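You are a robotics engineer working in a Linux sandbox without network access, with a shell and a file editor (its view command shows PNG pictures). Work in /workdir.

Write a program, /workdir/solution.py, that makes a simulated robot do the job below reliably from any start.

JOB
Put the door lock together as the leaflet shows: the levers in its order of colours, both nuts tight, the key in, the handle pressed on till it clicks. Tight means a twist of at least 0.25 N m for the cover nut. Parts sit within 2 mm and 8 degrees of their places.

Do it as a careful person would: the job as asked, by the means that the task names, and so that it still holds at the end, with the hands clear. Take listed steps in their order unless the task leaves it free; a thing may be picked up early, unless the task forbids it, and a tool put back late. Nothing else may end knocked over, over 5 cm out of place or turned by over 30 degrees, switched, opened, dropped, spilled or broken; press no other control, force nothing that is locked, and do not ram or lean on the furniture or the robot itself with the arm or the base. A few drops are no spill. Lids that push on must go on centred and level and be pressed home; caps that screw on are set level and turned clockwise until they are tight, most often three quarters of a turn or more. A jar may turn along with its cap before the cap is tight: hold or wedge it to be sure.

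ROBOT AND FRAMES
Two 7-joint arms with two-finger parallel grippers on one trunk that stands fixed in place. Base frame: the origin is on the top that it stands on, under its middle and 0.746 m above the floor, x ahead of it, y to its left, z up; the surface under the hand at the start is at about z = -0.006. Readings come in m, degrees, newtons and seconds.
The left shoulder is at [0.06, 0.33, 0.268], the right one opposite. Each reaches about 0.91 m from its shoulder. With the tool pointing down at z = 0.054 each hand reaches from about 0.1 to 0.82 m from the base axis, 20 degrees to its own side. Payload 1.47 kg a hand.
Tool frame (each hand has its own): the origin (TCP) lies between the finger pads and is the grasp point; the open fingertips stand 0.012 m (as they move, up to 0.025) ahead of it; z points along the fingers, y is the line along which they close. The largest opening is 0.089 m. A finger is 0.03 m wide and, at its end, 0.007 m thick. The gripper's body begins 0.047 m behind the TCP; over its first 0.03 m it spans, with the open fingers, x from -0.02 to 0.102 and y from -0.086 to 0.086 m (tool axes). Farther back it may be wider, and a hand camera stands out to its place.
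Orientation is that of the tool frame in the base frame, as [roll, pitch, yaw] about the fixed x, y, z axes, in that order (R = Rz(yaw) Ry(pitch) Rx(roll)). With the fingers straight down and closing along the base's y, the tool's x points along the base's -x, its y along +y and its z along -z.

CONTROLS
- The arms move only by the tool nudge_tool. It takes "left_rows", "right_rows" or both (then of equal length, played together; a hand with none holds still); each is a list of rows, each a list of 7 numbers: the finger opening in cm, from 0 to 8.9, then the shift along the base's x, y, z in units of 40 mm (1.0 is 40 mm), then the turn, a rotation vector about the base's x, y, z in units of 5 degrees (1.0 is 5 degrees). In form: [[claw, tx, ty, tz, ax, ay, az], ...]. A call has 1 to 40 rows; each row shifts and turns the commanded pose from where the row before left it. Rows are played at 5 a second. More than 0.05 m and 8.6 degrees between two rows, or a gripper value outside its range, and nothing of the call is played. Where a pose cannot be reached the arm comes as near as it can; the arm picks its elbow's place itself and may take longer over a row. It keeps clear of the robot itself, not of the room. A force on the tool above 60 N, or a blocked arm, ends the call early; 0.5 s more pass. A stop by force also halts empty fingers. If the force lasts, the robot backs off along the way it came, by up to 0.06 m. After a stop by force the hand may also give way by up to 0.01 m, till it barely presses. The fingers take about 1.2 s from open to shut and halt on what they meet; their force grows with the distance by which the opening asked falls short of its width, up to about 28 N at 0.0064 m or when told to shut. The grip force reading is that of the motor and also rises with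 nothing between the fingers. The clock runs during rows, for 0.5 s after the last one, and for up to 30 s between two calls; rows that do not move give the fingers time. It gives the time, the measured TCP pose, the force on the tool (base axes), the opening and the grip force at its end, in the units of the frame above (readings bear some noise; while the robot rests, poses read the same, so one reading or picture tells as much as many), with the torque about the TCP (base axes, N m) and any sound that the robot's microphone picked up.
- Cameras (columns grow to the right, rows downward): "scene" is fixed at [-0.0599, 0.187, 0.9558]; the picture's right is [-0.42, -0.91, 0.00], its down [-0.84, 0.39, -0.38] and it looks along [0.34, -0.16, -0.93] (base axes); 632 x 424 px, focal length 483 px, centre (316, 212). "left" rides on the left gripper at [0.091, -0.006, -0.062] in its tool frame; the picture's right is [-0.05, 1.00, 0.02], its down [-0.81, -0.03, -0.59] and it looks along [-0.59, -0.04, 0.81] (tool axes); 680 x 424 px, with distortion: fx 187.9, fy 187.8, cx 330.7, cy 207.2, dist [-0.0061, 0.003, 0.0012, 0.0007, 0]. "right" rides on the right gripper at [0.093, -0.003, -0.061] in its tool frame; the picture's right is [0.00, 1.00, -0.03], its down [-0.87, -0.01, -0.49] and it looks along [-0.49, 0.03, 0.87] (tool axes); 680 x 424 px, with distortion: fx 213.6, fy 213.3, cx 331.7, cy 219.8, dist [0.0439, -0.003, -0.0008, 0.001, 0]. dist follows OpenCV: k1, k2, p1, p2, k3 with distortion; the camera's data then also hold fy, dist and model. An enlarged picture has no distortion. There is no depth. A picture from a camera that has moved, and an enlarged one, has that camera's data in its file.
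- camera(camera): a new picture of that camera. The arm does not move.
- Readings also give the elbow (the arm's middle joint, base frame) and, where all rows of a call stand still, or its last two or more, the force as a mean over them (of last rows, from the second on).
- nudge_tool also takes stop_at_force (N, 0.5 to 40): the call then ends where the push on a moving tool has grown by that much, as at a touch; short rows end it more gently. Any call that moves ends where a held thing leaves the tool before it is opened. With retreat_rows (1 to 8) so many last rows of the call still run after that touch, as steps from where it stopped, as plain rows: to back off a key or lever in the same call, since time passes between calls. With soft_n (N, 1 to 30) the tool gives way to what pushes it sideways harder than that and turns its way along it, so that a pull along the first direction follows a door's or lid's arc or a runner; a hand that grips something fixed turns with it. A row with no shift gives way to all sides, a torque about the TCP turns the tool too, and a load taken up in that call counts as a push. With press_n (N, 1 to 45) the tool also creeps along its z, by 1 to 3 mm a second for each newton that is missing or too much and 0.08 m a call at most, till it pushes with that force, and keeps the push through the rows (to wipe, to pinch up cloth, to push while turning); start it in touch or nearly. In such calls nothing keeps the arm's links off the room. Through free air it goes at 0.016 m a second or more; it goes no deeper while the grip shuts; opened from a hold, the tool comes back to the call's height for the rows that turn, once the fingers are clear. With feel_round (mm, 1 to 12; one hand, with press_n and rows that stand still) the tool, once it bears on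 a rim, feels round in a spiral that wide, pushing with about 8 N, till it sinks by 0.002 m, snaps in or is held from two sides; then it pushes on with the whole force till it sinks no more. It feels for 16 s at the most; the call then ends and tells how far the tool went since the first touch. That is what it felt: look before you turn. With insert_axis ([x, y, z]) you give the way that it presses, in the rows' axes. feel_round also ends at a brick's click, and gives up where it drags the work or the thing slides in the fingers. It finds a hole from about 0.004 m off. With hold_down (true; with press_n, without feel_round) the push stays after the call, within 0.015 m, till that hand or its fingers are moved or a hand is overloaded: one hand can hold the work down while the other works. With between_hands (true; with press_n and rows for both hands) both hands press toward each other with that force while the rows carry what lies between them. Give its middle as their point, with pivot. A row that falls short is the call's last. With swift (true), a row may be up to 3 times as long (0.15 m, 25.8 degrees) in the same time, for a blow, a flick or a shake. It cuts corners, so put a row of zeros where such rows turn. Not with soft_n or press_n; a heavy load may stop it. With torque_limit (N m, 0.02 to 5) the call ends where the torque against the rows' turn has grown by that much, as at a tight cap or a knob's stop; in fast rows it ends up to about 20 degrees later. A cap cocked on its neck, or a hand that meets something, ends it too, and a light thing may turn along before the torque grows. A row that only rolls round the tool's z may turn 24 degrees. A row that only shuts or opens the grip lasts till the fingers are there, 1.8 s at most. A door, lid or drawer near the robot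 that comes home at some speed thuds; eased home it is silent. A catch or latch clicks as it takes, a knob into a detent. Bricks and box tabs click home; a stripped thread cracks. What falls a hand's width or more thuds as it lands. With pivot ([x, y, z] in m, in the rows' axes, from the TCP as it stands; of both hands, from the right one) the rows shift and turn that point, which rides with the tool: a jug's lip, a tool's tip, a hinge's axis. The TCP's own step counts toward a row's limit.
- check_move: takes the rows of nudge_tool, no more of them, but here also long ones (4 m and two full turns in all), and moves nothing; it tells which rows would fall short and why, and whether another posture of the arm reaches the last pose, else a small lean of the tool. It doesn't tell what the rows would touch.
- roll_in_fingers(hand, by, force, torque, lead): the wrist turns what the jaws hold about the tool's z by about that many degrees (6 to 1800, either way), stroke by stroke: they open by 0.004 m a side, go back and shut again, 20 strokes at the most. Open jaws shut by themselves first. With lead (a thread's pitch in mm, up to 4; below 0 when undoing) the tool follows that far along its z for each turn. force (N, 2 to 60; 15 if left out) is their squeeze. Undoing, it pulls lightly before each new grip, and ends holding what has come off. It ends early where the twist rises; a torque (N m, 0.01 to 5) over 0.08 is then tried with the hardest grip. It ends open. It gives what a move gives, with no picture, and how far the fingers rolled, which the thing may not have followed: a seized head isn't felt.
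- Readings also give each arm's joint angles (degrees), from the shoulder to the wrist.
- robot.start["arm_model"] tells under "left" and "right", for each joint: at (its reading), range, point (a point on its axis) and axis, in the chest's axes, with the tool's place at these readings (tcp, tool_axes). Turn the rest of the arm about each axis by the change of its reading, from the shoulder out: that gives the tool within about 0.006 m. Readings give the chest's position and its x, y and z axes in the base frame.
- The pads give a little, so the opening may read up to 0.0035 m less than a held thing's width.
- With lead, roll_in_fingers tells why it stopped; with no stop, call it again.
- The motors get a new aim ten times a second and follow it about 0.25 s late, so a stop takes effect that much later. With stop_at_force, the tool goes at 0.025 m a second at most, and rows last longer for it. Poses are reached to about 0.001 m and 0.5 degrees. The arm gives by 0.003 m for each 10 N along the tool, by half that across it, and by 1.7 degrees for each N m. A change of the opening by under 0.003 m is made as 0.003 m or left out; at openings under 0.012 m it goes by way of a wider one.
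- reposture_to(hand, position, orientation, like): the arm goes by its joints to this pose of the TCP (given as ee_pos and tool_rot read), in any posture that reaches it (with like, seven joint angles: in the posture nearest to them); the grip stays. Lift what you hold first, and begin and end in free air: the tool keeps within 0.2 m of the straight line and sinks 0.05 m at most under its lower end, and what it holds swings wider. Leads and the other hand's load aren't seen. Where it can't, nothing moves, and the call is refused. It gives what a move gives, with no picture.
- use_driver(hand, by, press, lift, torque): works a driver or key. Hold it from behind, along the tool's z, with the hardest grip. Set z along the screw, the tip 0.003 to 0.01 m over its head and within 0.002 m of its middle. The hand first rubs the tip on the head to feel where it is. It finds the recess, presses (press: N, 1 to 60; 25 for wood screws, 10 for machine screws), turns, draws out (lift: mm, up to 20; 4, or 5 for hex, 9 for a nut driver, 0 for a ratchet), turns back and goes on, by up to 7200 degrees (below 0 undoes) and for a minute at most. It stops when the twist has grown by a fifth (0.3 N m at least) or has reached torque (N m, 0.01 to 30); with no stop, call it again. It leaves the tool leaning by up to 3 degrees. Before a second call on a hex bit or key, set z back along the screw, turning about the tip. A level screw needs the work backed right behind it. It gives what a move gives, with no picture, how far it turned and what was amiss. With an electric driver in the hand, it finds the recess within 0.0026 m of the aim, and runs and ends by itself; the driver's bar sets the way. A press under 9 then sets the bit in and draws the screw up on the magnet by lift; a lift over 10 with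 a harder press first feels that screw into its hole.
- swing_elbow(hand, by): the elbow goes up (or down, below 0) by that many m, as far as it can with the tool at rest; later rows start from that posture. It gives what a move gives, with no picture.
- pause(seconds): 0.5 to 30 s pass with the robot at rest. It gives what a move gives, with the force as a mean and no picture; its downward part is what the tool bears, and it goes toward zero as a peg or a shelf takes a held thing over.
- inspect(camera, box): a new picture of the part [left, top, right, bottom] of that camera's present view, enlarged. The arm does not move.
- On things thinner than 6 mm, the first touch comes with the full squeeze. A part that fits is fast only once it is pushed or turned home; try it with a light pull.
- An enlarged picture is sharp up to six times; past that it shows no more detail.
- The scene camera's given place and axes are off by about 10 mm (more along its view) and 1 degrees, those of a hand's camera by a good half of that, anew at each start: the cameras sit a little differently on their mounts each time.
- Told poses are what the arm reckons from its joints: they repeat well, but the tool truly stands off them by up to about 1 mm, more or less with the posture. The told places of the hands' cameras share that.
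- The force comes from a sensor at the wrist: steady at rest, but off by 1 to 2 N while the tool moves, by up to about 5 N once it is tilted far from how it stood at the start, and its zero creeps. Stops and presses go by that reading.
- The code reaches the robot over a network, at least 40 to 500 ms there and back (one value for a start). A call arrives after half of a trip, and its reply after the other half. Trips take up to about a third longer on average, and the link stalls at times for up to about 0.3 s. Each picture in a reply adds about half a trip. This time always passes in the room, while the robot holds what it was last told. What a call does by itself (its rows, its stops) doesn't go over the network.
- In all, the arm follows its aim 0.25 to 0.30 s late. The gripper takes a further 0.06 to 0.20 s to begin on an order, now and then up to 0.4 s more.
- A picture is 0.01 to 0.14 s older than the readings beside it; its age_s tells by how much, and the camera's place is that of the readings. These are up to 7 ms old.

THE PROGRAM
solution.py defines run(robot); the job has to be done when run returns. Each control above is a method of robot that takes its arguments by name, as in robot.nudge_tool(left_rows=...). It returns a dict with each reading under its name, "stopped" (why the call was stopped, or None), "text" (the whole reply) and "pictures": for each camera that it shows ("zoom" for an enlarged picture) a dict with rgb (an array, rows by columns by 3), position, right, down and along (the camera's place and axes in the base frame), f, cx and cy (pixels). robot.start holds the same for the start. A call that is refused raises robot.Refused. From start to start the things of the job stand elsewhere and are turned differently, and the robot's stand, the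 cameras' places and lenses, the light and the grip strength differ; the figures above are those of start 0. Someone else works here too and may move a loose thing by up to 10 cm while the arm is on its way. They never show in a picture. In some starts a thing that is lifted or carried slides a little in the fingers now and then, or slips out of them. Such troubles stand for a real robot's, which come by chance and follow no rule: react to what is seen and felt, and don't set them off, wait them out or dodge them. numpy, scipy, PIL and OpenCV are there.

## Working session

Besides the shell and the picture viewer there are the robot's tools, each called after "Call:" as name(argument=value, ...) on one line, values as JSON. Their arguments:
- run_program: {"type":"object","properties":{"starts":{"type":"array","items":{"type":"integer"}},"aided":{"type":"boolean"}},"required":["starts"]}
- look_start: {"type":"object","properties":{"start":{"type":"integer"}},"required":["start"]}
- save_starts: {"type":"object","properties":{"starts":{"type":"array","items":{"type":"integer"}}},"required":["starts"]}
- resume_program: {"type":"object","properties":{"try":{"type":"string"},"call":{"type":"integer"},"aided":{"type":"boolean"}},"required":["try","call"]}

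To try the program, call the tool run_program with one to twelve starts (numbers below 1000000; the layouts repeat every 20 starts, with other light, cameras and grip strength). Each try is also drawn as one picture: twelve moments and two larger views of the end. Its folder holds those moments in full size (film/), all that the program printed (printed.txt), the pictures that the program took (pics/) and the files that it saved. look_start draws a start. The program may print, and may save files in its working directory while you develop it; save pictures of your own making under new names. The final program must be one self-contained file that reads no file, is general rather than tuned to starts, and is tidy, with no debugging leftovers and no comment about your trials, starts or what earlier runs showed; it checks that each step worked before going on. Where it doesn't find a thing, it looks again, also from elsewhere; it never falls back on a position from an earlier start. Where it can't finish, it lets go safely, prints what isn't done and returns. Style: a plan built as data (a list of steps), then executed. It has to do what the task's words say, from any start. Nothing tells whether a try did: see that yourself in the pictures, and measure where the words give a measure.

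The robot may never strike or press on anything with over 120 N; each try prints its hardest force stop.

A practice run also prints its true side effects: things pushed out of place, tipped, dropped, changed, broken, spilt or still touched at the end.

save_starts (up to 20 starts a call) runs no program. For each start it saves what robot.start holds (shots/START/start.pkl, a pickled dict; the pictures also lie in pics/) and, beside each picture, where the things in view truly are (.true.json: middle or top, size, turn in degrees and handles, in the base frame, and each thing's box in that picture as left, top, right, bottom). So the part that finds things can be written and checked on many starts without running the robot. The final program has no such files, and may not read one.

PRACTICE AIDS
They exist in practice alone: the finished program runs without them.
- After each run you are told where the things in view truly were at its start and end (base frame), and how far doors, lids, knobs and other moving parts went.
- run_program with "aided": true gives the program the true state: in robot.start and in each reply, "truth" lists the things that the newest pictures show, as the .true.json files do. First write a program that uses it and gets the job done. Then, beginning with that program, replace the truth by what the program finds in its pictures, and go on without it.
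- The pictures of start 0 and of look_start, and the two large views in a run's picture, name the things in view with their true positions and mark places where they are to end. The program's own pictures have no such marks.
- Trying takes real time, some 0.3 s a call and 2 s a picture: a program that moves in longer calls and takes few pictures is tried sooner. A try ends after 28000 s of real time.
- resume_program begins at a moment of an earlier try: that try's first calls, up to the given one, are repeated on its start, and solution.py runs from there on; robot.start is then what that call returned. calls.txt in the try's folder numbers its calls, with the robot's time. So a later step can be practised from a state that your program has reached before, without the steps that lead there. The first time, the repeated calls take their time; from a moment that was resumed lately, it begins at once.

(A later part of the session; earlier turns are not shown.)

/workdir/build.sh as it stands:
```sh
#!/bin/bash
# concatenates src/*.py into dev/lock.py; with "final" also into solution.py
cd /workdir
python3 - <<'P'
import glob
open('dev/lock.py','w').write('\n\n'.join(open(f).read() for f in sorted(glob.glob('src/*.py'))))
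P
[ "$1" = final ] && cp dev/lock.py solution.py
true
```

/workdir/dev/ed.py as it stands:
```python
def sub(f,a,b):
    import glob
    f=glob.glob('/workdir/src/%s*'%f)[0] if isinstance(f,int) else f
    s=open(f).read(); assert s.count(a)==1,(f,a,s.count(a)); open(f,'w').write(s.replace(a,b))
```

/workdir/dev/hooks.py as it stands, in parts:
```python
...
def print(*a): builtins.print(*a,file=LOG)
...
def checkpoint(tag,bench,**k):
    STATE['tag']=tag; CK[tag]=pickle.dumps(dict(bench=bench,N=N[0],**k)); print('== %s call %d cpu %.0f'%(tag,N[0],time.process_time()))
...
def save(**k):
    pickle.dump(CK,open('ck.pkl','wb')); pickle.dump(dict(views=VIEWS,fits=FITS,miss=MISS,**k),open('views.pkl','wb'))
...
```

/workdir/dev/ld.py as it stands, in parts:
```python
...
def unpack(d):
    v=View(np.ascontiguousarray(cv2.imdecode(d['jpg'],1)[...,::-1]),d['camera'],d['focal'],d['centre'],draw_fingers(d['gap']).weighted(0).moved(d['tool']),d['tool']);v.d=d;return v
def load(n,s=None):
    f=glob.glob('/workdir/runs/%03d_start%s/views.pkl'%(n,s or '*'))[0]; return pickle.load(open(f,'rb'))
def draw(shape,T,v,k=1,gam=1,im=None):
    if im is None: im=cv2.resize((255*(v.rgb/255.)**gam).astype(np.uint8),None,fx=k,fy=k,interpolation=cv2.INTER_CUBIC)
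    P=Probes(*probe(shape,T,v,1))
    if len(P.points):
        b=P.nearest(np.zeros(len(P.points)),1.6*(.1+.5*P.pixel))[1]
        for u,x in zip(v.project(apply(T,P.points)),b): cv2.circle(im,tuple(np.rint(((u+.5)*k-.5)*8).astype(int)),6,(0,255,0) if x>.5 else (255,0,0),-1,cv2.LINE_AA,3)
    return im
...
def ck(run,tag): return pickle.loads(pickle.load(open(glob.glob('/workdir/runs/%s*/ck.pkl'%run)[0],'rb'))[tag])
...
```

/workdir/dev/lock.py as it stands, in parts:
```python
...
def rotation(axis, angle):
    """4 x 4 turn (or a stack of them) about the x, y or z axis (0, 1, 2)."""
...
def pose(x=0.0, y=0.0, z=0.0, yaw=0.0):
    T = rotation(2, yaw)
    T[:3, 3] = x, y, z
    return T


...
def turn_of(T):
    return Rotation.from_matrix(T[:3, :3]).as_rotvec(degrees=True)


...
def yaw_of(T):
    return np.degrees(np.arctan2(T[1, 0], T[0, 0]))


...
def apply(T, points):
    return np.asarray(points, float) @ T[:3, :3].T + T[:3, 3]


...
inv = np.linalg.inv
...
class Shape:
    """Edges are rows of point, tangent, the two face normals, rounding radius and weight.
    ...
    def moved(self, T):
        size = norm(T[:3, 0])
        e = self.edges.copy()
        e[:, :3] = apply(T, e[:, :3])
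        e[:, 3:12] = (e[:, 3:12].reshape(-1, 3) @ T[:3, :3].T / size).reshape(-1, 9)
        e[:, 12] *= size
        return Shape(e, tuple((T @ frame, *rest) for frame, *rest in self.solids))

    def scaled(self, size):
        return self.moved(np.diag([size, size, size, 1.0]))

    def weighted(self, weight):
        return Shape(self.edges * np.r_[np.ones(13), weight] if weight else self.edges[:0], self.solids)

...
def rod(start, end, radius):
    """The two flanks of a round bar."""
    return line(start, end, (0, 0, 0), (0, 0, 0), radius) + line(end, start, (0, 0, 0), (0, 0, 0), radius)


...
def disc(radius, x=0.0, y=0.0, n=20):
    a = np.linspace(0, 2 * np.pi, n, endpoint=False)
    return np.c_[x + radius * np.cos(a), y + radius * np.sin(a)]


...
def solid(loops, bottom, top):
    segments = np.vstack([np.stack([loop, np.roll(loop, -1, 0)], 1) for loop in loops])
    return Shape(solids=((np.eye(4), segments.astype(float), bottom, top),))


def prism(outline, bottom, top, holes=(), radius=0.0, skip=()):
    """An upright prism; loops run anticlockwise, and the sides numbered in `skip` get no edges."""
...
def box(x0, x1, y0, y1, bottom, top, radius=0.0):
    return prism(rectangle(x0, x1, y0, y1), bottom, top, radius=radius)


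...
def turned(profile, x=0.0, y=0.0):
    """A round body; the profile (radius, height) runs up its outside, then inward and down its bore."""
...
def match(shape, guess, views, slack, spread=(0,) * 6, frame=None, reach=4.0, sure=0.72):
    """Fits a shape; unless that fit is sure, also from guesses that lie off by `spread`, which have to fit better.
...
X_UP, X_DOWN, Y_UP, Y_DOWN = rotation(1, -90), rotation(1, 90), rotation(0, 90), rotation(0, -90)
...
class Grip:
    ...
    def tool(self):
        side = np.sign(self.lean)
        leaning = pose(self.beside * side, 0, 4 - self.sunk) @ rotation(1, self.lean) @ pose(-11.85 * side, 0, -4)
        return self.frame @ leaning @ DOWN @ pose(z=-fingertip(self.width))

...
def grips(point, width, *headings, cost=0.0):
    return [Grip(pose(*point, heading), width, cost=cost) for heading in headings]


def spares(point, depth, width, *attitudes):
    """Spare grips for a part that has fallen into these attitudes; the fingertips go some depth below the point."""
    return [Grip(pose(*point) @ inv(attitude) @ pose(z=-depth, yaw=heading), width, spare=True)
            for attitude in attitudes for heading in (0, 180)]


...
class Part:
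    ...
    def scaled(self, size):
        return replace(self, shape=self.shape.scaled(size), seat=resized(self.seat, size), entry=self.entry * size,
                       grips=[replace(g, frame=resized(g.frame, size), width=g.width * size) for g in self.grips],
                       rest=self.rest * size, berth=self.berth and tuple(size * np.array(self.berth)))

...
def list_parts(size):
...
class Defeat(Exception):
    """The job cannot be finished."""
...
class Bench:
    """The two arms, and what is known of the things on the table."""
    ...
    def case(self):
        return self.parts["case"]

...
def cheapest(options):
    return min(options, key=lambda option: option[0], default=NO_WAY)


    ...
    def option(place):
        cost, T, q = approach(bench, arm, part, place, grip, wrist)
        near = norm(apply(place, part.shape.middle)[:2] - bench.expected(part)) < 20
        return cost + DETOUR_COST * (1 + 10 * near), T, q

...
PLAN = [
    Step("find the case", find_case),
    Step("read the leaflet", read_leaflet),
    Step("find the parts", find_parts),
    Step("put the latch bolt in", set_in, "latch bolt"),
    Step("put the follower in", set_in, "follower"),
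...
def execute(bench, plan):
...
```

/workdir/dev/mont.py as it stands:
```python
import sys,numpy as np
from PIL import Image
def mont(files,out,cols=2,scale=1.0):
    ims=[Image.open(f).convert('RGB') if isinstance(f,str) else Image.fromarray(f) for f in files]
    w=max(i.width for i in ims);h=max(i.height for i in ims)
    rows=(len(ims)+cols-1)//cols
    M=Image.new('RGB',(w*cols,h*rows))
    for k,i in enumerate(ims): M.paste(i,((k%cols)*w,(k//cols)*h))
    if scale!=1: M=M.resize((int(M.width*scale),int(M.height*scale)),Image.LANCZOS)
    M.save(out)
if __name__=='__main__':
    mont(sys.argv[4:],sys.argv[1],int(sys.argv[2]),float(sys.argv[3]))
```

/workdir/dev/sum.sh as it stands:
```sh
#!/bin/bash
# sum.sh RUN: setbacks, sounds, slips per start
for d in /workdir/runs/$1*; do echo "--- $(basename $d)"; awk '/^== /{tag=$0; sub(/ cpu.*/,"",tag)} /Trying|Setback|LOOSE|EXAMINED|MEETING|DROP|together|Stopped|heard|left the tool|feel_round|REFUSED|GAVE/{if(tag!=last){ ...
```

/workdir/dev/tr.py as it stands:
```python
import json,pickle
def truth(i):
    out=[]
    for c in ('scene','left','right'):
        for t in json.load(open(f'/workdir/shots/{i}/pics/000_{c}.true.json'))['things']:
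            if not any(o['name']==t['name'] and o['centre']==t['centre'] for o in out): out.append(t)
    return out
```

View /workdir/dev/a.png

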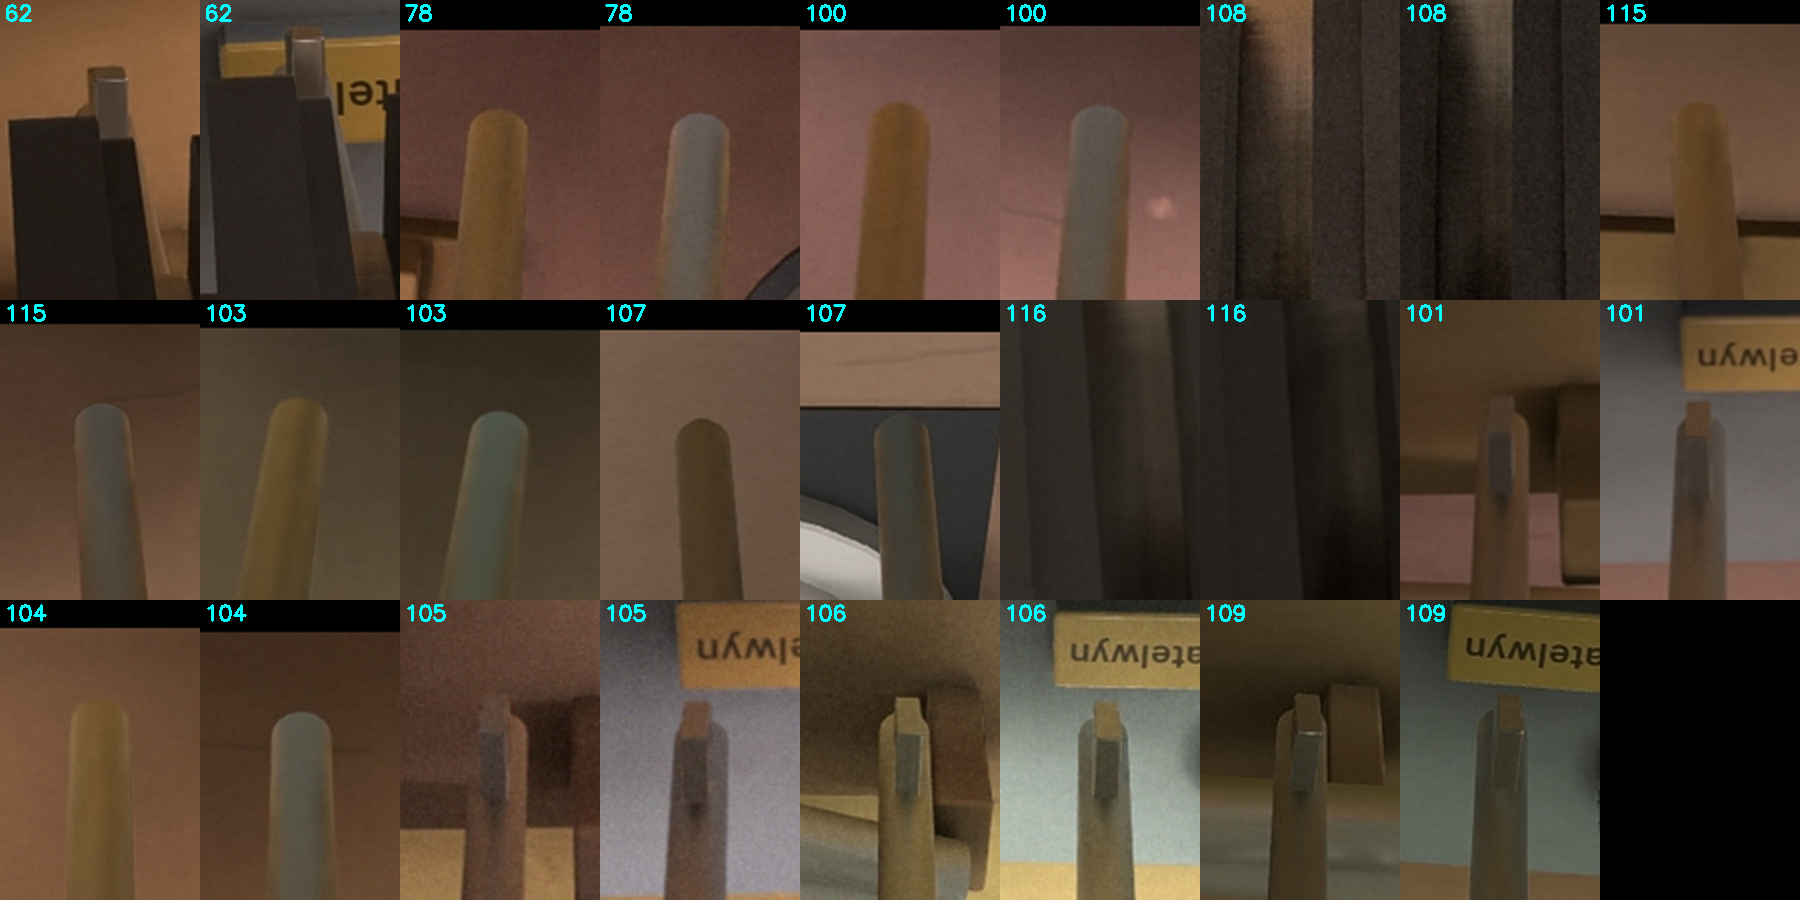

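```bash
cd /workdir/dev && export OMP_NUM_THREADS=1 && cat mfit.py | head -40; python - <<'P'
from ld import *
D=load(49); ims=[]
b=ck('049','set_in key')['bench'];P=list_parts(b.size)['key'];print(b.size)
for ids in ([57,58,59],[64,65,66]):
    F=max((F for F in D['fits'] if F['views']==ids),key=lambda F:F['fit'].score)
    ims+=[draw(P.shape,F['fit'].pose,unpack(D['views'][i]),1,.7) for i in ids]
mont(ims,'a.png',3,1)
P
```

```text
from meas import *
import re
MOUNT=np.load('m11.npy')@twist(X)
def tip(gap): return 12+np.sqrt(55**2-(35.465-(88.8-gap)/2)**2)-42.04
def view(i,screens=True):
    p=L[i];v=View(p['rgb'],p['T'],p['f'],np.array([p['cx']-.5,p['cy']-.5]),Shape(),p['T']@inv(MOUNT))
    g=p['gap']*1000
    if screens: v.screens=(solid([rectangle(-18,18,g/2-1,g/2+18)],-60,tip(g)+1)+solid([rectangle(-18,18,-g/2-18,-g/2+1)],-60,tip(g)+1)).moved(p['T']@inv(MOUNT))
    return v
def draw(shape,T,v,k=1,gam=1):
    im=cv2.resize((255*(v.rgb/255.)**gam).astype(np.uint8),None,fx=k,fy=k,interpolation=cv2.INTER_CUBIC)
    P=Probes(*probe(shape,T,v,1))
    if len(P.points):
        b=P.nearest(np.zeros(len(P.points)),1.6*(.1+.5*P.pixel))[1]
        for u,x in zip(v.project(apply(T,P.points)),b): cv2.circle(im,tuple(np.rint(((u+.5)*k-.5)*8).astype(int)),6,(0,255,0) if x>.5 else (255,0,0),-1,cv2.LINE_AA,3)
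    return im
def mfit(expr,par,T,ids,sig=1.0,free=(2,2,.05,.01,.01,2),pv=.25,views=None,rs=(2,1.5,1,.7,.5,.3,.2,.1,.05,.05),fixed=''):
    par=dict((k,float(v)) for k,v in re.findall(r'(\w+)=([-\d.]+)',par)); names=[n for n in par if n not in fixed.split()]; p0=np.array([par[n] for n in names])
    V=views or [view(i) for i in ids]; mk=lambda p:eval('('+expr+')',globals()|par|dict(zip(names,p)))
    p=p0.copy(); 
    if views is None: T=fit(mk(p),T,V,free,3).pose
    D=np.zeros((len(V),3)); n=len(p); C0=[v.camera.copy() for v in V]; tot=np.zeros(6)
    for r in rs:
        S=mk(p); dS=[mk(p+1e-5*e) for e in np.eye(n)]; H=np.zeros((n+6+3*len(V),)*2); g=np.zeros(len(H)); sc=[]
        for k,v in enumerate(V):
            v.camera=pose(*(-T[:3,:3]@D[k]))@C0[k]
            P=Probes(*probe(S,T,v,max(r*1.5,1),10**6))
            if not len(P.points): continue
            eye=apply(inv(T),v.camera[:3,3]); a=Shape(S.edges).outline(eye)[0]
            from scipy.spatial import cKDTree
            ix=cKDTree(a).query(P.points)[1]
            J=np.zeros((len(ix),len(H)))
            for j,s in enumerate(dS):
                b=Shape(s.edges).outline(eye)[0]
                if len(b)==len(a): J[:,j]=((b-a)[ix]*P.normals).sum(1)/1e-5
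            J[:,n:n+6]=np.c_[P.normals,np.radians(np.cross(P.points,P.normals))]; J[:,n+6+3*k:n+9+3*k]=P.normals
            sp=.1+.5*P.pixel+r/2; o,b=P.nearest(np.zeros(len(ix)),sp); w=b*P.weights/sp**2/3
            H+=J.T@(J*w[:,None]); g+=J.T@(w*o); sc.append(P.nearest(np.zeros(len(ix)),1.6*(.1+.5*P.pixel))[1]@P.weights/P.weights.sum())
        s=np.r_[np.full(n,sig),free,np.full(D.size,pv)]
        x=np.linalg.solve(H+np.diag(s**-2),g-np.r_[p-p0,tot,D.ravel()]/s**2)
0.9589699557393994
```

View /workdir/dev/a.png

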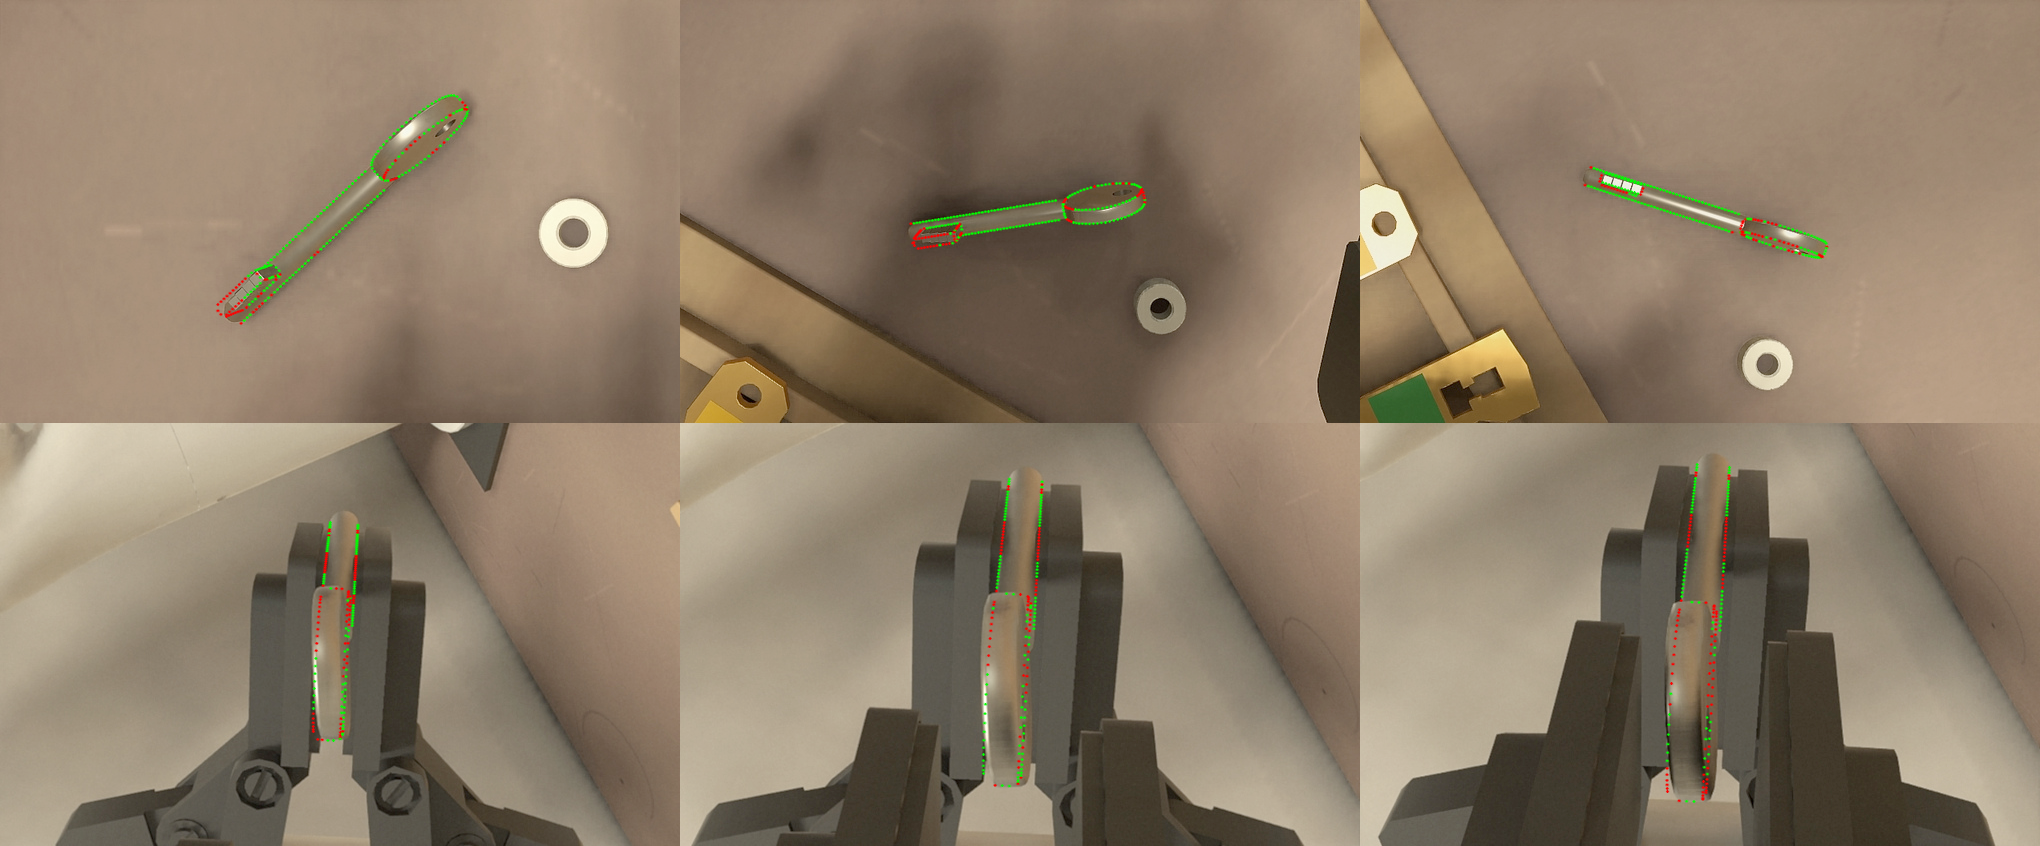

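```bash
cd /workdir/dev && export OMP_NUM_THREADS=1 && cat > t49.py <<'P'
from ld import *
H=pickle.load(open('held.pkl','rb'))
def key(wt,wb,wbow,z0=0):
    bow = prism(disc(12.13, n=60), -2.3, 2.3, radius=1.1).weighted(wbow) + rod((0, 0, -1.8), (0, 0, 1.8), 12.13).weighted(3)
    shank = rod((0, 0, 0), (0, 0, 48), 2.86) + solid([disc(2.8)], 0, 48)+turned([(2.86,z0),(2.86,z0+1)]).weighted(wt)
    tip=turned([(2.86,z0)]) if 0 else Shape(turned([(2.86,z0),(2.86,48)]).edges[:28]).weighted(wt)
    shank = rod((0, 0, 0), (0, 0, 48), 2.86) + solid([disc(2.8)], 0, 48)+tip
    return bow.moved(pose(z=61.2) @ rotation(1, 90)) + shank + box(-1.3, 1.3, -9.8, -2, 5.5, 17, 0.3).weighted(wb)
for par in ((8,.25,1),):
  print(par);ims=[]
  for k,L in H.items():
    if k[2]=='key':
        S=key(*par).scaled(H[k[0],k[1],'size']); held=inv(L[0]['view']['tool'])@L[0]['guess']; h0=held; frame=inv(L[0]['guess'])@L[0]['frame']; o=''
        for e in L[:4]:
            v=unpack(e['view']); g=v.tool@held; f=match(S,g,[v],(1.5,.3,.5,.5,1.5,1),(4,0,0,0,8,6),g@frame,3); held=inv(v.tool)@f.pose
            d=inv(frame)@inv(h0)@held@frame; tip=apply(inv(frame),(0,0,0))
            o+=' | %.2f tip%5.1f,%4.1f sw%5.1f z%4.1f'%(f.score,*(apply(d,tip)-tip)[:2],turn_of(d)[1],d[2,3])
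        print(k[1],int(yaw_of(frame)),o)
P
python t49.py
```

```text
(8, 0.25, 1)
62 -90  | 0.57 tip -0.8, 0.1 sw  0.8 z-0.0 | 0.45 tip -1.1, 0.2 sw -0.0 z 0.1 | 0.46 tip -1.0, 0.4 sw -0.7 z 0.1 | 0.47 tip -1.8, 0.6 sw -0.2 z 0.0
78 90  | 0.77 tip -1.4, 0.3 sw  1.7 z-0.1 | 0.81 tip -1.4, 0.4 sw  1.7 z-0.1 | 0.60 tip -1.3, 0.4 sw  1.8 z-0.1
100 90  | 0.82 tip -0.7, 0.3 sw  1.1 z-0.1 | 0.77 tip -0.6, 0.4 sw  1.0 z-0.1 | 0.73 tip -0.7, 0.4 sw  1.0 z-0.2
108 -90  | 0.64 tip -1.1, 0.0 sw -0.2 z 0.1 | 0.67 tip -1.1, 0.0 sw -0.2 z 0.2 | 0.74 tip -1.0,-0.0 sw -0.2 z 0.7 | 0.81 tip -1.0,-0.0 sw -0.1 z 0.8
115 90  | 0.55 tip -0.6, 0.3 sw  0.9 z-0.1 | 0.76 tip -0.5, 0.3 sw  1.2 z-0.1 | 0.76 tip -0.6, 0.4 sw  1.2 z-0.2
103 90  | 0.73 tip -0.2, 0.2 sw  1.8 z-0.2 | 0.81 tip -0.2, 0.3 sw  1.8 z-0.1 | 0.59 tip -0.2, 0.2 sw  1.9 z-0.0
107 90  | 0.80 tip -2.4,-0.1 sw  1.6 z 0.0 | 0.66 tip -2.1,-0.1 sw  1.4 z 0.1 | 0.82 tip -2.5,-0.0 sw  1.9 z 0.2 | 0.39 tip  0.3, 0.1 sw -6.2 z 0.5
116 -90  | 0.64 tip -0.4,-0.0 sw -0.1 z 0.1 | 0.63 tip -0.4,-0.0 sw -0.1 z 0.2 | 0.67 tip -0.4,-0.0 sw -0.1 z 0.3 | 0.65 tip  0.4,-0.0 sw  0.1 z 0.4
101 -90  | 0.57 tip -0.9,-0.0 sw  1.2 z-0.1 | 0.75 tip -1.1, 0.0 sw  1.9 z-0.0 | 0.61 tip -1.0, 0.0 sw  2.1 z 0.1
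104 90  | 0.62 tip -0.1, 0.2 sw  1.8 z 0.2 | 0.79 tip -0.1, 0.3 sw  1.8 z 0.3 | 0.72 tip -0.1, 0.2 sw  1.9 z 0.3 | 0.82 tip -0.0, 0.3 sw  1.9 z 0.3
105 -90  | 0.63 tip -1.7, 0.1 sw  2.1 z-0.1 | 0.76 tip -1.6, 0.3 sw  1.9 z-0.0 | 0.56 tip -1.5, 0.4 sw  2.0 z-0.0 | 0.50 tip -1.5, 0.1 sw  2.1 z 0.0
106 -90  | 0.77 tip -1.3,-0.4 sw  1.7 z-0.2 | 0.79 tip -1.5,-0.4 sw  2.0 z-0.2 | 0.63 tip -1.7,-0.4 sw  2.1 z-0.2
109 -90  | 0.74 tip -0.9,-0.2 sw  2.1 z-0.2 | 0.67 tip  0.1,-0.1 sw  2.0 z-0.4 | 0.62 tip  0.1,-0.1 sw  1.9 z-0.4 | 0.55 tip  0.3,-0.2 sw  1.8 z-0.4
```

```bash
cd /workdir/dev && export OMP_NUM_THREADS=1 && sed -i 's/for par in ((8,.25,1),):/for par in ((8,.25,1,1.5),(8,.25,.3,1.5)):/' t49.py && python t49.py; python - <<'P'
from ld import *
D=load(49); ims=[]
for i,c in ((57,(245,295)),(58,(255,235)),(59,(250,180))):
    v=unpack(D['views'][i]); ims.append(cv2.resize(v.rgb[c[1]-45:c[1]+45,c[0]-50:c[0]+50],None,fx=6,fy=6,interpolation=cv2.INTER_CUBIC))
mont(ims,'a.png',3,1)
P
```

```text
(8, 0.25, 1, 1.5)
62 -90  | 0.58 tip -0.3, 0.2 sw  0.3 z-0.0 | 0.49 tip -0.3, 0.0 sw  0.3 z 0.0 | 0.52 tip -0.3, 0.3 sw  0.3 z 0.0 | 0.46 tip -0.2, 0.1 sw  0.2 z 0.0
78 90  | 0.79 tip -0.5, 0.3 sw  0.9 z-0.1 | 0.81 tip -0.5, 0.3 sw  0.9 z-0.1 | 0.60 tip -0.4, 0.3 sw  0.9 z-0.1
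100 90  | 0.81 tip  0.1, 0.1 sw  0.3 z-0.1 | 0.77 tip  0.3, 0.3 sw  0.2 z-0.1 | 0.71 tip  0.3, 0.2 sw  0.2 z-0.0
108 -90  | 0.64 tip -1.1, 0.0 sw -0.2 z 0.1 | 0.67 tip -1.1, 0.0 sw -0.2 z 0.2 | 0.74 tip -1.0,-0.0 sw -0.2 z 0.7 | 0.81 tip -1.0,-0.0 sw -0.1 z 0.8
115 90  | 0.57 tip  0.3, 0.4 sw  0.1 z-0.1 | 0.75 tip  0.4, 0.4 sw  0.3 z-0.1 | 0.74 tip  0.3, 0.5 sw  0.3 z-0.2
103 90  | 0.74 tip  0.7, 0.2 sw  1.2 z 0.0 | 0.82 tip  0.7, 0.3 sw  1.1 z 0.1 | 0.64 tip  0.8, 0.2 sw  1.2 z 0.1
107 90  | 0.79 tip -1.2,-0.0 sw  0.6 z 0.0 | 0.68 tip -0.7,-0.0 sw  0.2 z 0.1 | 0.81 tip -1.2, 0.0 sw  0.7 z 0.2 | 0.39 tip -6.4, 0.2 sw  0.5 z 0.6
116 -90  | 0.64 tip -0.4,-0.0 sw -0.1 z 0.1 | 0.63 tip -0.4,-0.0 sw -0.1 z 0.2 | 0.67 tip -0.4,-0.0 sw -0.1 z 0.3 | 0.65 tip  0.4,-0.0 sw  0.1 z 0.4
101 -90  | 0.60 tip  0.1,-0.1 sw  0.6 z 0.0 | 0.75 tip -0.0, 0.0 sw  1.1 z 0.1 | 0.61 tip  0.1,-0.0 sw  1.2 z 0.2
104 90  | 0.63 tip  0.5, 0.2 sw  0.8 z-0.3 | 0.87 tip  0.6, 0.2 sw  0.8 z-0.1 | 0.68 tip  0.6, 0.1 sw  0.9 z-0.0 | 0.80 tip  0.7, 0.3 sw  0.9 z 0.1
105 -90  | 0.58 tip -0.7, 0.1 sw  0.9 z-0.0 | 0.74 tip -0.7, 0.3 sw  1.0 z-0.0 | 0.55 tip -0.5, 0.3 sw  1.1 z-0.0 | 0.44 tip -0.4, 0.2 sw  1.0 z 0.0
106 -90  | 0.79 tip -0.4,-0.3 sw  0.9 z-0.2 | 0.79 tip -0.6,-0.4 sw  1.1 z-0.2 | 0.62 tip -0.6,-0.4 sw  1.1 z-0.2
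109 -90  | 0.73 tip  0.2,-0.1 sw  1.1 z-0.2 | 0.66 tip  1.0, 0.0 sw  1.1 z-0.3 | 0.60 tip  1.1, 0.0 sw  1.1 z-0.4 | 0.54 tip  1.3,-0.1 sw  0.9 z-0.4
(8, 0.25, 0.3, 1.5)
62 -90  | 0.59 tip -0.3, 0.2 sw  0.3 z-0.0 | 0.50 tip -0.3, 0.0 sw  0.3 z-0.0 | 0.52 tip -0.4, 0.3 sw  0.3 z-0.0 | 0.51 tip -0.3, 0.2 sw  0.2 z 0.0
78 90  | 0.81 tip -0.5, 0.3 sw  0.9 z-0.1 | 0.84 tip -0.5, 0.3 sw  0.9 z-0.1 | 0.61 tip -0.4, 0.3 sw  0.9 z-0.1
100 90  | 0.81 tip  0.1, 0.1 sw  0.3 z-0.1 | 0.78 tip  0.3, 0.3 sw  0.2 z-0.1 | 0.73 tip  0.3, 0.2 sw  0.2 z-0.0
108 -90  | 0.67 tip -1.1, 0.0 sw -0.2 z 0.1 | 0.71 tip -1.1, 0.0 sw -0.2 z 0.2 | 0.68 tip -1.0,-0.0 sw -0.2 z 0.4 | 0.88 tip -1.2,-0.0 sw -0.2 z 0.4
115 90  | 0.57 tip  0.3, 0.4 sw  0.1 z-0.1 | 0.79 tip  0.4, 0.4 sw  0.3 z-0.1 | 0.66 tip  0.4, 0.5 sw  0.4 z-0.1
103 90  | 0.76 tip  0.7, 0.2 sw  1.2 z 0.0 | 0.84 tip  0.7, 0.3 sw  1.1 z 0.1 | 0.65 tip  0.8, 0.2 sw  1.2 z 0.1
107 90  | 0.80 tip -1.1,-0.0 sw  0.6 z 0.1 | 0.70 tip -0.7, 0.0 sw  0.3 z 0.2 | 0.82 tip -1.2, 0.1 sw  0.7 z 0.2 | 0.24 tip -1.2, 0.0 sw  0.7 z 0.2
116 -90  | 0.74 tip -0.4,-0.0 sw -0.1 z 0.1 | 0.75 tip -0.4,-0.0 sw -0.1 z 0.2 | 0.79 tip -0.4,-0.0 sw -0.1 z 0.3 | 0.76 tip  0.4,-0.0 sw  0.1 z 0.4
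101 -90  | 0.61 tip  0.1,-0.1 sw  0.6 z 0.0 | 0.78 tip -0.0,-0.0 sw  1.1 z 0.1 | 0.61 tip  0.1,-0.0 sw  1.3 z 0.3
104 90  | 0.63 tip  0.5, 0.2 sw  0.8 z-0.2 | 0.87 tip  0.6, 0.2 sw  0.8 z-0.1 | 0.71 tip  0.7, 0.2 sw  0.9 z-0.0 | 0.80 tip  0.7, 0.3 sw  0.9 z 0.1
105 -90  | 0.58 tip -0.7, 0.1 sw  0.9 z-0.0 | 0.74 tip -0.7, 0.3 sw  1.0 z-0.0 | 0.55 tip -0.5, 0.3 sw  1.1 z-0.0 | 0.44 tip -0.4, 0.2 sw  1.1 z 0.0
106 -90  | 0.79 tip -0.4,-0.3 sw  0.9 z-0.2 | 0.80 tip -0.6,-0.4 sw  1.1 z-0.2 | 0.66 tip -0.4,-0.5 sw  0.9 z-0.2
109 -90  | 0.76 tip  0.2,-0.1 sw  1.1 z-0.2 | 0.71 tip  0.9, 0.0 sw  2.0 z-0.5 | 0.67 tip  1.0, 0.0 sw  2.1 z-0.5 | 0.59 tip  1.2,-0.1 sw  1.9 z-0.5
```

View /workdir/dev/a.png

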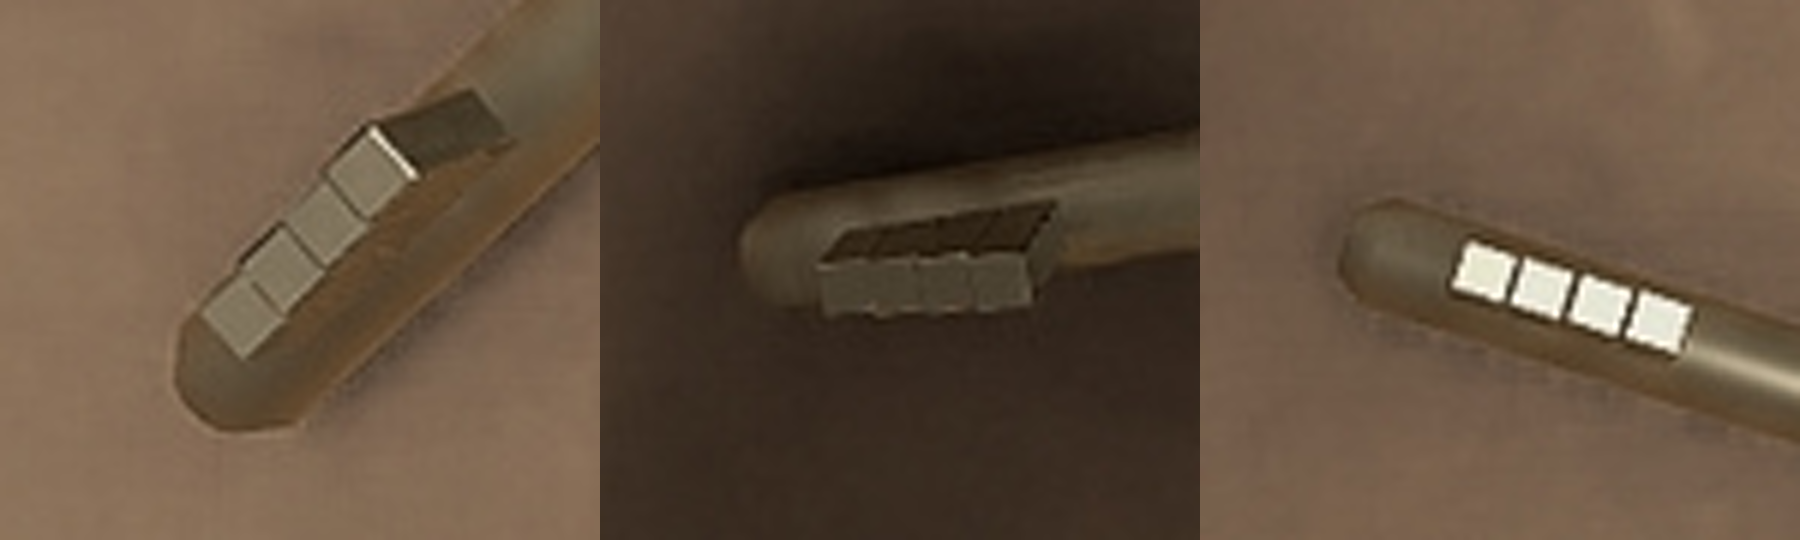

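```bash
cd /workdir/dev && export OMP_NUM_THREADS=1 && python - <<'P'
from ed import sub
sub(35,'''    bow = prism(disc(12.13, n=60), -2.3, 2.3, radius=1.1) + rod((0, 0, -1.8), (0, 0, 1.8), 12.13).weighted(3)
    shank = rod((0, 0, 0), (0, 0, 48), 2.86) + solid([disc(2.8)], 0, 48)
    return bow.moved(pose(z=61.2) @ rotation(1, 90)) + shank + box(-1.5, 1.5, -11.25, -2, 5, 17.5, 0.3)''',
'''    """Only its tip tells how it has swung in the fingers, and the steps of its bit differ from key to key."""
    bow = prism(disc(12.13, n=60), -2.3, 2.3, radius=1.1) + rod((0, 0, -1.8), (0, 0, 1.8), 12.13).weighted(3)
    shank = rod((0, 0, 1.6), (0, 0, 48), 2.86) + solid([disc(2.8)], 1.6, 48)
    tip = turned([(2.86, 1.6), (2.86, 1.7)]).weighted(5) + turned([(1.8, 0), (2, 0.3)]).weighted(0.2)
    bit = box(-1.3, 1.3, -10, -2, 5.5, 17, 0.3).weighted(0.25)
    return bow.moved(pose(z=61.2) @ rotation(1, 90)) + shank + tip + bit''')
sub(60,'''KEY_GRIPS = (grips((0, 0, 52), 4.6, 90, -90) + spares((0, -4.2, 11), 2.3, 14.1, X_UP, X_DOWN)
''','''KEY_GRIPS = (grips((0, 0, 52), 4.6, 90) + grips((0, 0, 52), 4.6, -90, cost=5)
             + spares((0, -3.6, 11), 2.3, 12.9, X_UP, X_DOWN)
''')
sub(60,"END_ON_COSTS = {(-45, 2): 45}","END_ON_COSTS = {(-20, 2): 22, (-45, 2): 45}")
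sub(70,'''q, arm, T @ push.tool))
    cost, q, arm, tool = min(options, key=lambda option: option[0])
    if cost == np.inf:
        raise Defeat(f"no hand gets to the {part.name}")
    tool = inv(bench.case.place) @ tool''','''q, arm, T, push))
    cost, q, arm, T, push = cheapest(options)
    if cost == np.inf:
        raise Defeat(f"no hand gets to the {part.name}")
    tool = inv(bench.case.place) @ T @ push.tool''')
P
cd .. && ./build.sh && cat > solution.py <<'F'
import sys; sys.path.insert(0,'/workdir/dev')
import hooks
import lock as K
def run(robot):
    try:
        b=K.Bench(robot); K.execute(b,[s for s in K.PLAN[:-2] if s.part is None or s.part in 'follower,cover,key,spindle,rose,handle'.split(',')]); hooks.checkpoint('end',b)
    finally: hooks.save()
F
```

```text
(no output)
```

Call:
run_program(starts=[104,101], aided=true)

```text
start 104: the program ran to its end; ended at 3375 s after 1154 calls; force stops 0; side effects: none; picture: runs/051_start104/film.png
truly, at the start (base frame, m): lock case middle [0.308, 0.005, 0.015], turned -86.0 degrees; red lock lever middle [0.215, 0.238, 0.011], turned 103.0 degrees; yellow lock lever middle [0.326, 0.211, 0.011], turned 74.0 degrees; green lock lever middle [0.372, 0.197, 0.011], turned -100.0 degrees; blue lock lever middle [0.269, 0.226, 0.011], turned 68.0 degrees; latch bolt middle [0.526, 0.11, 0.004], turned -87.0 degrees; dead bolt middle [0.451, 0.006, 0.005], turned -92.0 degrees; brass follower middle [0.462, 0.209, 0.007], turned 15.0 degrees; nylon spacer middle [0.268, 0.323, -0.003], turned -93.0 degrees; handle rose middle [0.36, 0.38, -0.002], turned -85.0 degrees; lock cover middle [0.189, -0.193, 0.016], turned 153.0 degrees; square spindle middle [0.447, -0.136,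 0.027], turned -99.0 degrees; door key middle [0.44, -0.189, 0.036], turned -97.0 degrees; coil spring middle [0.418, -0.235, 0.022], turned 74.0 degrees; cover nut middle [0.179, 0.336, 0.004], turned 96.0 degrees; cover nut middle [0.518, 0.269, 0.004], turned 84.0 degrees
truly, at the end (base frame, m): lock case middle [0.308, 0.006, 0.015], turned -86.0 degrees; red lock lever middle [0.215, 0.238, 0.011], turned 103.0 degrees; yellow lock lever middle [0.326, 0.211, 0.011], turned 74.0 degrees; green lock lever middle [0.372, 0.197, 0.011], turned -100.0 degrees; blue lock lever middle [0.269, 0.226, 0.011], turned 68.0 degrees; latch bolt middle [0.537, 0.112, 0.004], turned -82.0 degrees; dead bolt middle [0.451, 0.006, 0.005], turned -92.0 degrees; brass follower middle [0.321, 0.058, 0.01], turned -87.0 degrees; nylon spacer middle [0.268, 0.323, -0.003], turned -93.0 degrees; handle rose middle [0.36, 0.38, -0.002], turned -85.0 degrees; lock cover middle [0.308, 0.005, 0.026], turned -86.0 degrees; square spindle middle [0.447, -0.136, 0.027], turned -99.0 degrees; door key middle [0.44, -0.189, 0.036], turned -97.0 degrees; coil spring middle [0.418, -0.235, 0.022], turned 74.0 degrees; cover nut middle [0.179, 0.336, 0.004], turned 96.0 degrees; cover nut middle [0.518, 0.269, 0.004], turned 84.0 degrees

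start 101: the program ran to its end; ended at 622 s after 312 calls; force stops 0; side effects: none; picture: runs/051_start101/film.png
truly, at the start (base frame, m): lock case middle [0.3, 0.01, 0.012], turned -106.0 degrees; red lock lever middle [0.323, 0.159, 0.008], turned -100.0 degrees; yellow lock lever middle [0.272, 0.17, 0.008], turned -103.0 degrees; green lock lever middle [0.432, 0.132, 0.008], turned -103.0 degrees; blue lock lever middle [0.373, 0.147, 0.008], turned -105.0 degrees; latch bolt middle [0.458, -0.082, 0.002], turned 88.0 degrees; dead bolt middle [0.389, -0.059, 0.002], turned 83.0 degrees; brass follower middle [0.17, 0.148, 0.004], turned -108.0 degrees; nylon spacer middle [0.327, 0.227, -0.005], turned -83.0 degrees; handle rose middle [0.355, 0.271, -0.004], turned -92.0 degrees; lock cover middle [0.206, -0.293, 0.014], turned 4.0 degrees; square spindle middle [0.359, -0.192, 0.024], turned 170.0 degrees; door key middle [0.362, -0.245, 0.032], turned -92.0 degrees; coil spring middle [0.386, -0.298, 0.019], turned 92.0 degrees; cover nut middle [0.46, 0.239, 0.002], turned 116.0 degrees; cover nut middle [0.553, 0.122, 0.002], turned 79.0 degrees
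truly, at the end (base frame, m): lock case middle [0.3, 0.011, 0.012], turned -106.0 degrees; red lock lever middle [0.323, 0.159, 0.008], turned -100.0 degrees; yellow lock lever middle [0.272, 0.17, 0.008], turned -103.0 degrees; green lock lever middle [0.432, 0.132, 0.008], turned -103.0 degrees; blue lock lever middle [0.373, 0.147, 0.008], turned -105.0 degrees; latch bolt middle [0.458, -0.082, 0.002], turned 88.0 degrees; dead bolt middle [0.389, -0.059, 0.002], turned 83.0 degrees; nylon spacer middle [0.327, 0.227, -0.005], turned -83.0 degrees; handle rose middle [0.322, 0.058, 0.024], turned 71.0 degrees; lock cover middle [0.301, 0.012, 0.023], turned -106.0 degrees; square spindle middle [0.322, 0.057, 0.023], turned 163.0 degrees; door key middle [0.262, 0.004, 0.032], turned -107.0 degrees; coil spring middle [0.386, -0.298, 0.019], turned 93.0 degrees; cover nut middle [0.46, 0.239, 0.002], turned 116.0 degrees; cover nut middle [0.553, 0.122, 0.002], turned 79.0 degrees; door handle middle [0.336, 0.105, 0.055], turned -107.0 degrees
```

```bash
cd /workdir && dev/sum.sh 051_start104 170 | head -50
```

```text
--- 051_start104
   EXAMINED key at [ 440. -187.   35.] -> 0.34 [ 440.3 -189.    36.6] up [0.03 0.   1.  ] low 4.4 v40 3s
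   EXAMINED key at [562. -90.  36.] -> 0.37 [558.9 -87.9  23.4] up [ 0.    1.   -0.01] low 15.3 v47 15s
   EXAMINED key at [ 489. -219.    8.] -> 0.41 [ 438.8 -184.4   44.4] up [0.08 0.   1.  ] low 12.1 v50 15s
   EXAMINED key at [ 512. -150.    6.] -> 0.41 [ 513.1 -152.4   12.5] up [ 0.05  1.   -0.02] low 4.1 v53 14s
   EXAMINED key at [361. -29.  31.] -> 0.46 [357.4 -27.2  23.3] up [-0.    1.    0.06] low 15.8 v60 14s
   EXAMINED key at [575.  59.  28.] -> 0.56 [534.9 102.4   7.3] up [ 0.02 -0.99  0.14] low 2.9 v65 16s
   EXAMINED key at [348. -29.  -2.] -> 0.40 [355.4 -27.3  19.8] up [-1.   -0.   -0.04] low 20.8 v68 15s
== set_in cover call 148
   #154 REFUSED the robot refused reposture_to: it found no way there; nothing moved
   #160 REFUSED the robot refused reposture_to: it found no way there; nothing moved
PRINT Setback: the fingers met something beside the cover.
   LOOSE cover [ 190.06 -131.48  -10.25   -0.45    0.05 -120.34]
== set_in key call 196
   LOOSE key [-62.17 267.51   3.79 -63.39 -62.82  70.39]
PRINT Setback: the fingers missed the key.
   EXAMINED key at [545. 104.   4.] -> 0.47 [544.1 101.3  15.6] up [-0.09  1.    0.  ] low 7.8 v97 14s
   EXAMINED key at [537. 153.   4.] -> 0.44 [538.8 151.9   1.9] up [ 0.   -0.99  0.14] low -2.4 v100 14s
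   EXAMINED key at [533. 137.  40.] -> 0.38 [532.  144.7   7.2] up [ 0.01  1.   -0.03] low -1.6 v103 14s
   EXAMINED key at [578. 169.  12.] -> 0.48 [538.4 153.    1.8] up [ 0.01 -0.99  0.16] low -2.2 v110 16s
   EXAMINED key at [576.  62.  32.] -> 0.47 [540.5 101.   13. ] up [-0.01  1.    0.02] low 5.6 v113 15s
   EXAMINED key at [592. 170.  30.] -> 0.28 [580.5 164.2  39.8] up [-0.  1.  0.] low 32.0 v116 14s
   EXAMINED key at [589. 230.  24.] -> 0.31 [587.7 234.1  13.4] up [0.01 1.   0.02] low 6.1 v123 14s
   EXAMINED key at [724. 271.   8.] -> 0.24 [689.2 277.3   8.7] up [ 0.01  1.   -0.  ] low 0.7 v126 16s
   EXAMINED key at [592. 198.  64.] -> 0.29 [595.9 174.2  34.7] up [-0.02 -0.99  0.15] low 30.8 v129 14s
   EXAMINED key at [326. 188.  64.] -> 0.46 [318.9 188.2  44. ] up [ 0. -0.  1.] low 11.8 v136 15s
   EXAMINED key at [386. 188.  16.] -> 0.40 [384.4 186.5   7.4] up [-0.01  1.    0.03] low 0.3 v139 15s
   EXAMINED key at [376. 220.  48.] -> 0.32 [373.4 224.7  61.4] up [ 0.23 -0.1   0.97] low 29.9 v142 15s
   LOOSE key [-184.69  272.64   -2.51  -64.75   59.19  -70.34]
PRINT Setback: the fingers met something beside the key.
   EXAMINED key at [538. 154.   4.] -> 0.48 [538.  152.7   0.5] up [-1.    0.    0.05] low 0.4 v151 14s
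   EXAMINED key at [546. 104.   4.] -> 0.44 [544.3 102.7  15.7] up [-0.  1. -0.] low 7.8 v154 14s
   EXAMINED key at [542. 128.  48.] -> 0.30 [536.5 143.3  18.2] up [-1.    0.   -0.01] low 19.8 v157 14s
   EXAMINED key at [738. 289.  28.] -> 0.27 [732.8 290.2   8.8] up [ 1. -0.  0.] low 10.3 v164 14s
   EXAMINED key at [679. 279.   4.] -> 0.32 [712.1 270.5  22.3] up [-0.   -0.99  0.16] low 18.4 v167 14s
   EXAMINED key at [773. 283.  31.] -> 0.31 [774.4 313.8  35.9] up [-0.   -0.99  0.15] low 31.9 v170 14s
   EXAMINED key at [525. 429.  36.] -> 0.62 [494.2 470.8  47.4] up [-0.02  0.01  1.  ] low 15.2 v177 15s
   LOOSE key [-467.96  251.75   12.38   -1.67    0.67  162.91]
PRINT Setback: the fingers missed the key.
   EXAMINED key at [469. 475.  64.] -> 0.38 [472.2 472.6  -0.4] up [1.   0.   0.03] low 0.1 v186 16s
   EXAMINED key at [443. 490.   8.] -> 0.46 [406.3 457.6  51.2] up [-0.02 -0.    1.  ] low 19.0 v189 16s
   EXAMINED key at [485. 481.  48.] -> 0.38 [476.6 492.1  14.7] up [-0.02  1.   -0.01] low 6.6 v192 16s
   EXAMINED key at [487. 500.  40.] -> 0.52 [494.3 469.5  47.5] up [-0.   -0.01  1.  ] low 15.2 v199 15s
   EXAMINED key at [455. 526.  16.] -> 0.41 [488.8 533.6  65.5] up [-0.02  0.02  1.  ] low 33.2 v202 16s
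   EXAMINED key at [521. 483.  15.] -> 0.52 [494.3 469.4  49.1] up [ 0. -0.  1.] low 16.9 v205 15s
   LOOSE key [-467.    252.17   12.45   -0.47   -0.37   79.85]
PRINT Setback: the fingers missed the key.
   EXAMINED key at [441. 484.  -2.] -> 0.40 [404.7 456.8  49.9] up [ 0.01 -0.01  1.  ] low 17.6 v214 15s
   EXAMINED key at [601. 573.  12.] -> 0.39 [602.8 571.8   4.5] up [ 0.01 -0.99  0.12] low -0.3 v217 15s
   EXAMINED key at [526. 537.  32.] -> 0.46 [509.9 533.   50.1] up [ 0.01 -0.01  1.  ] low 17.9 v220 16s
```

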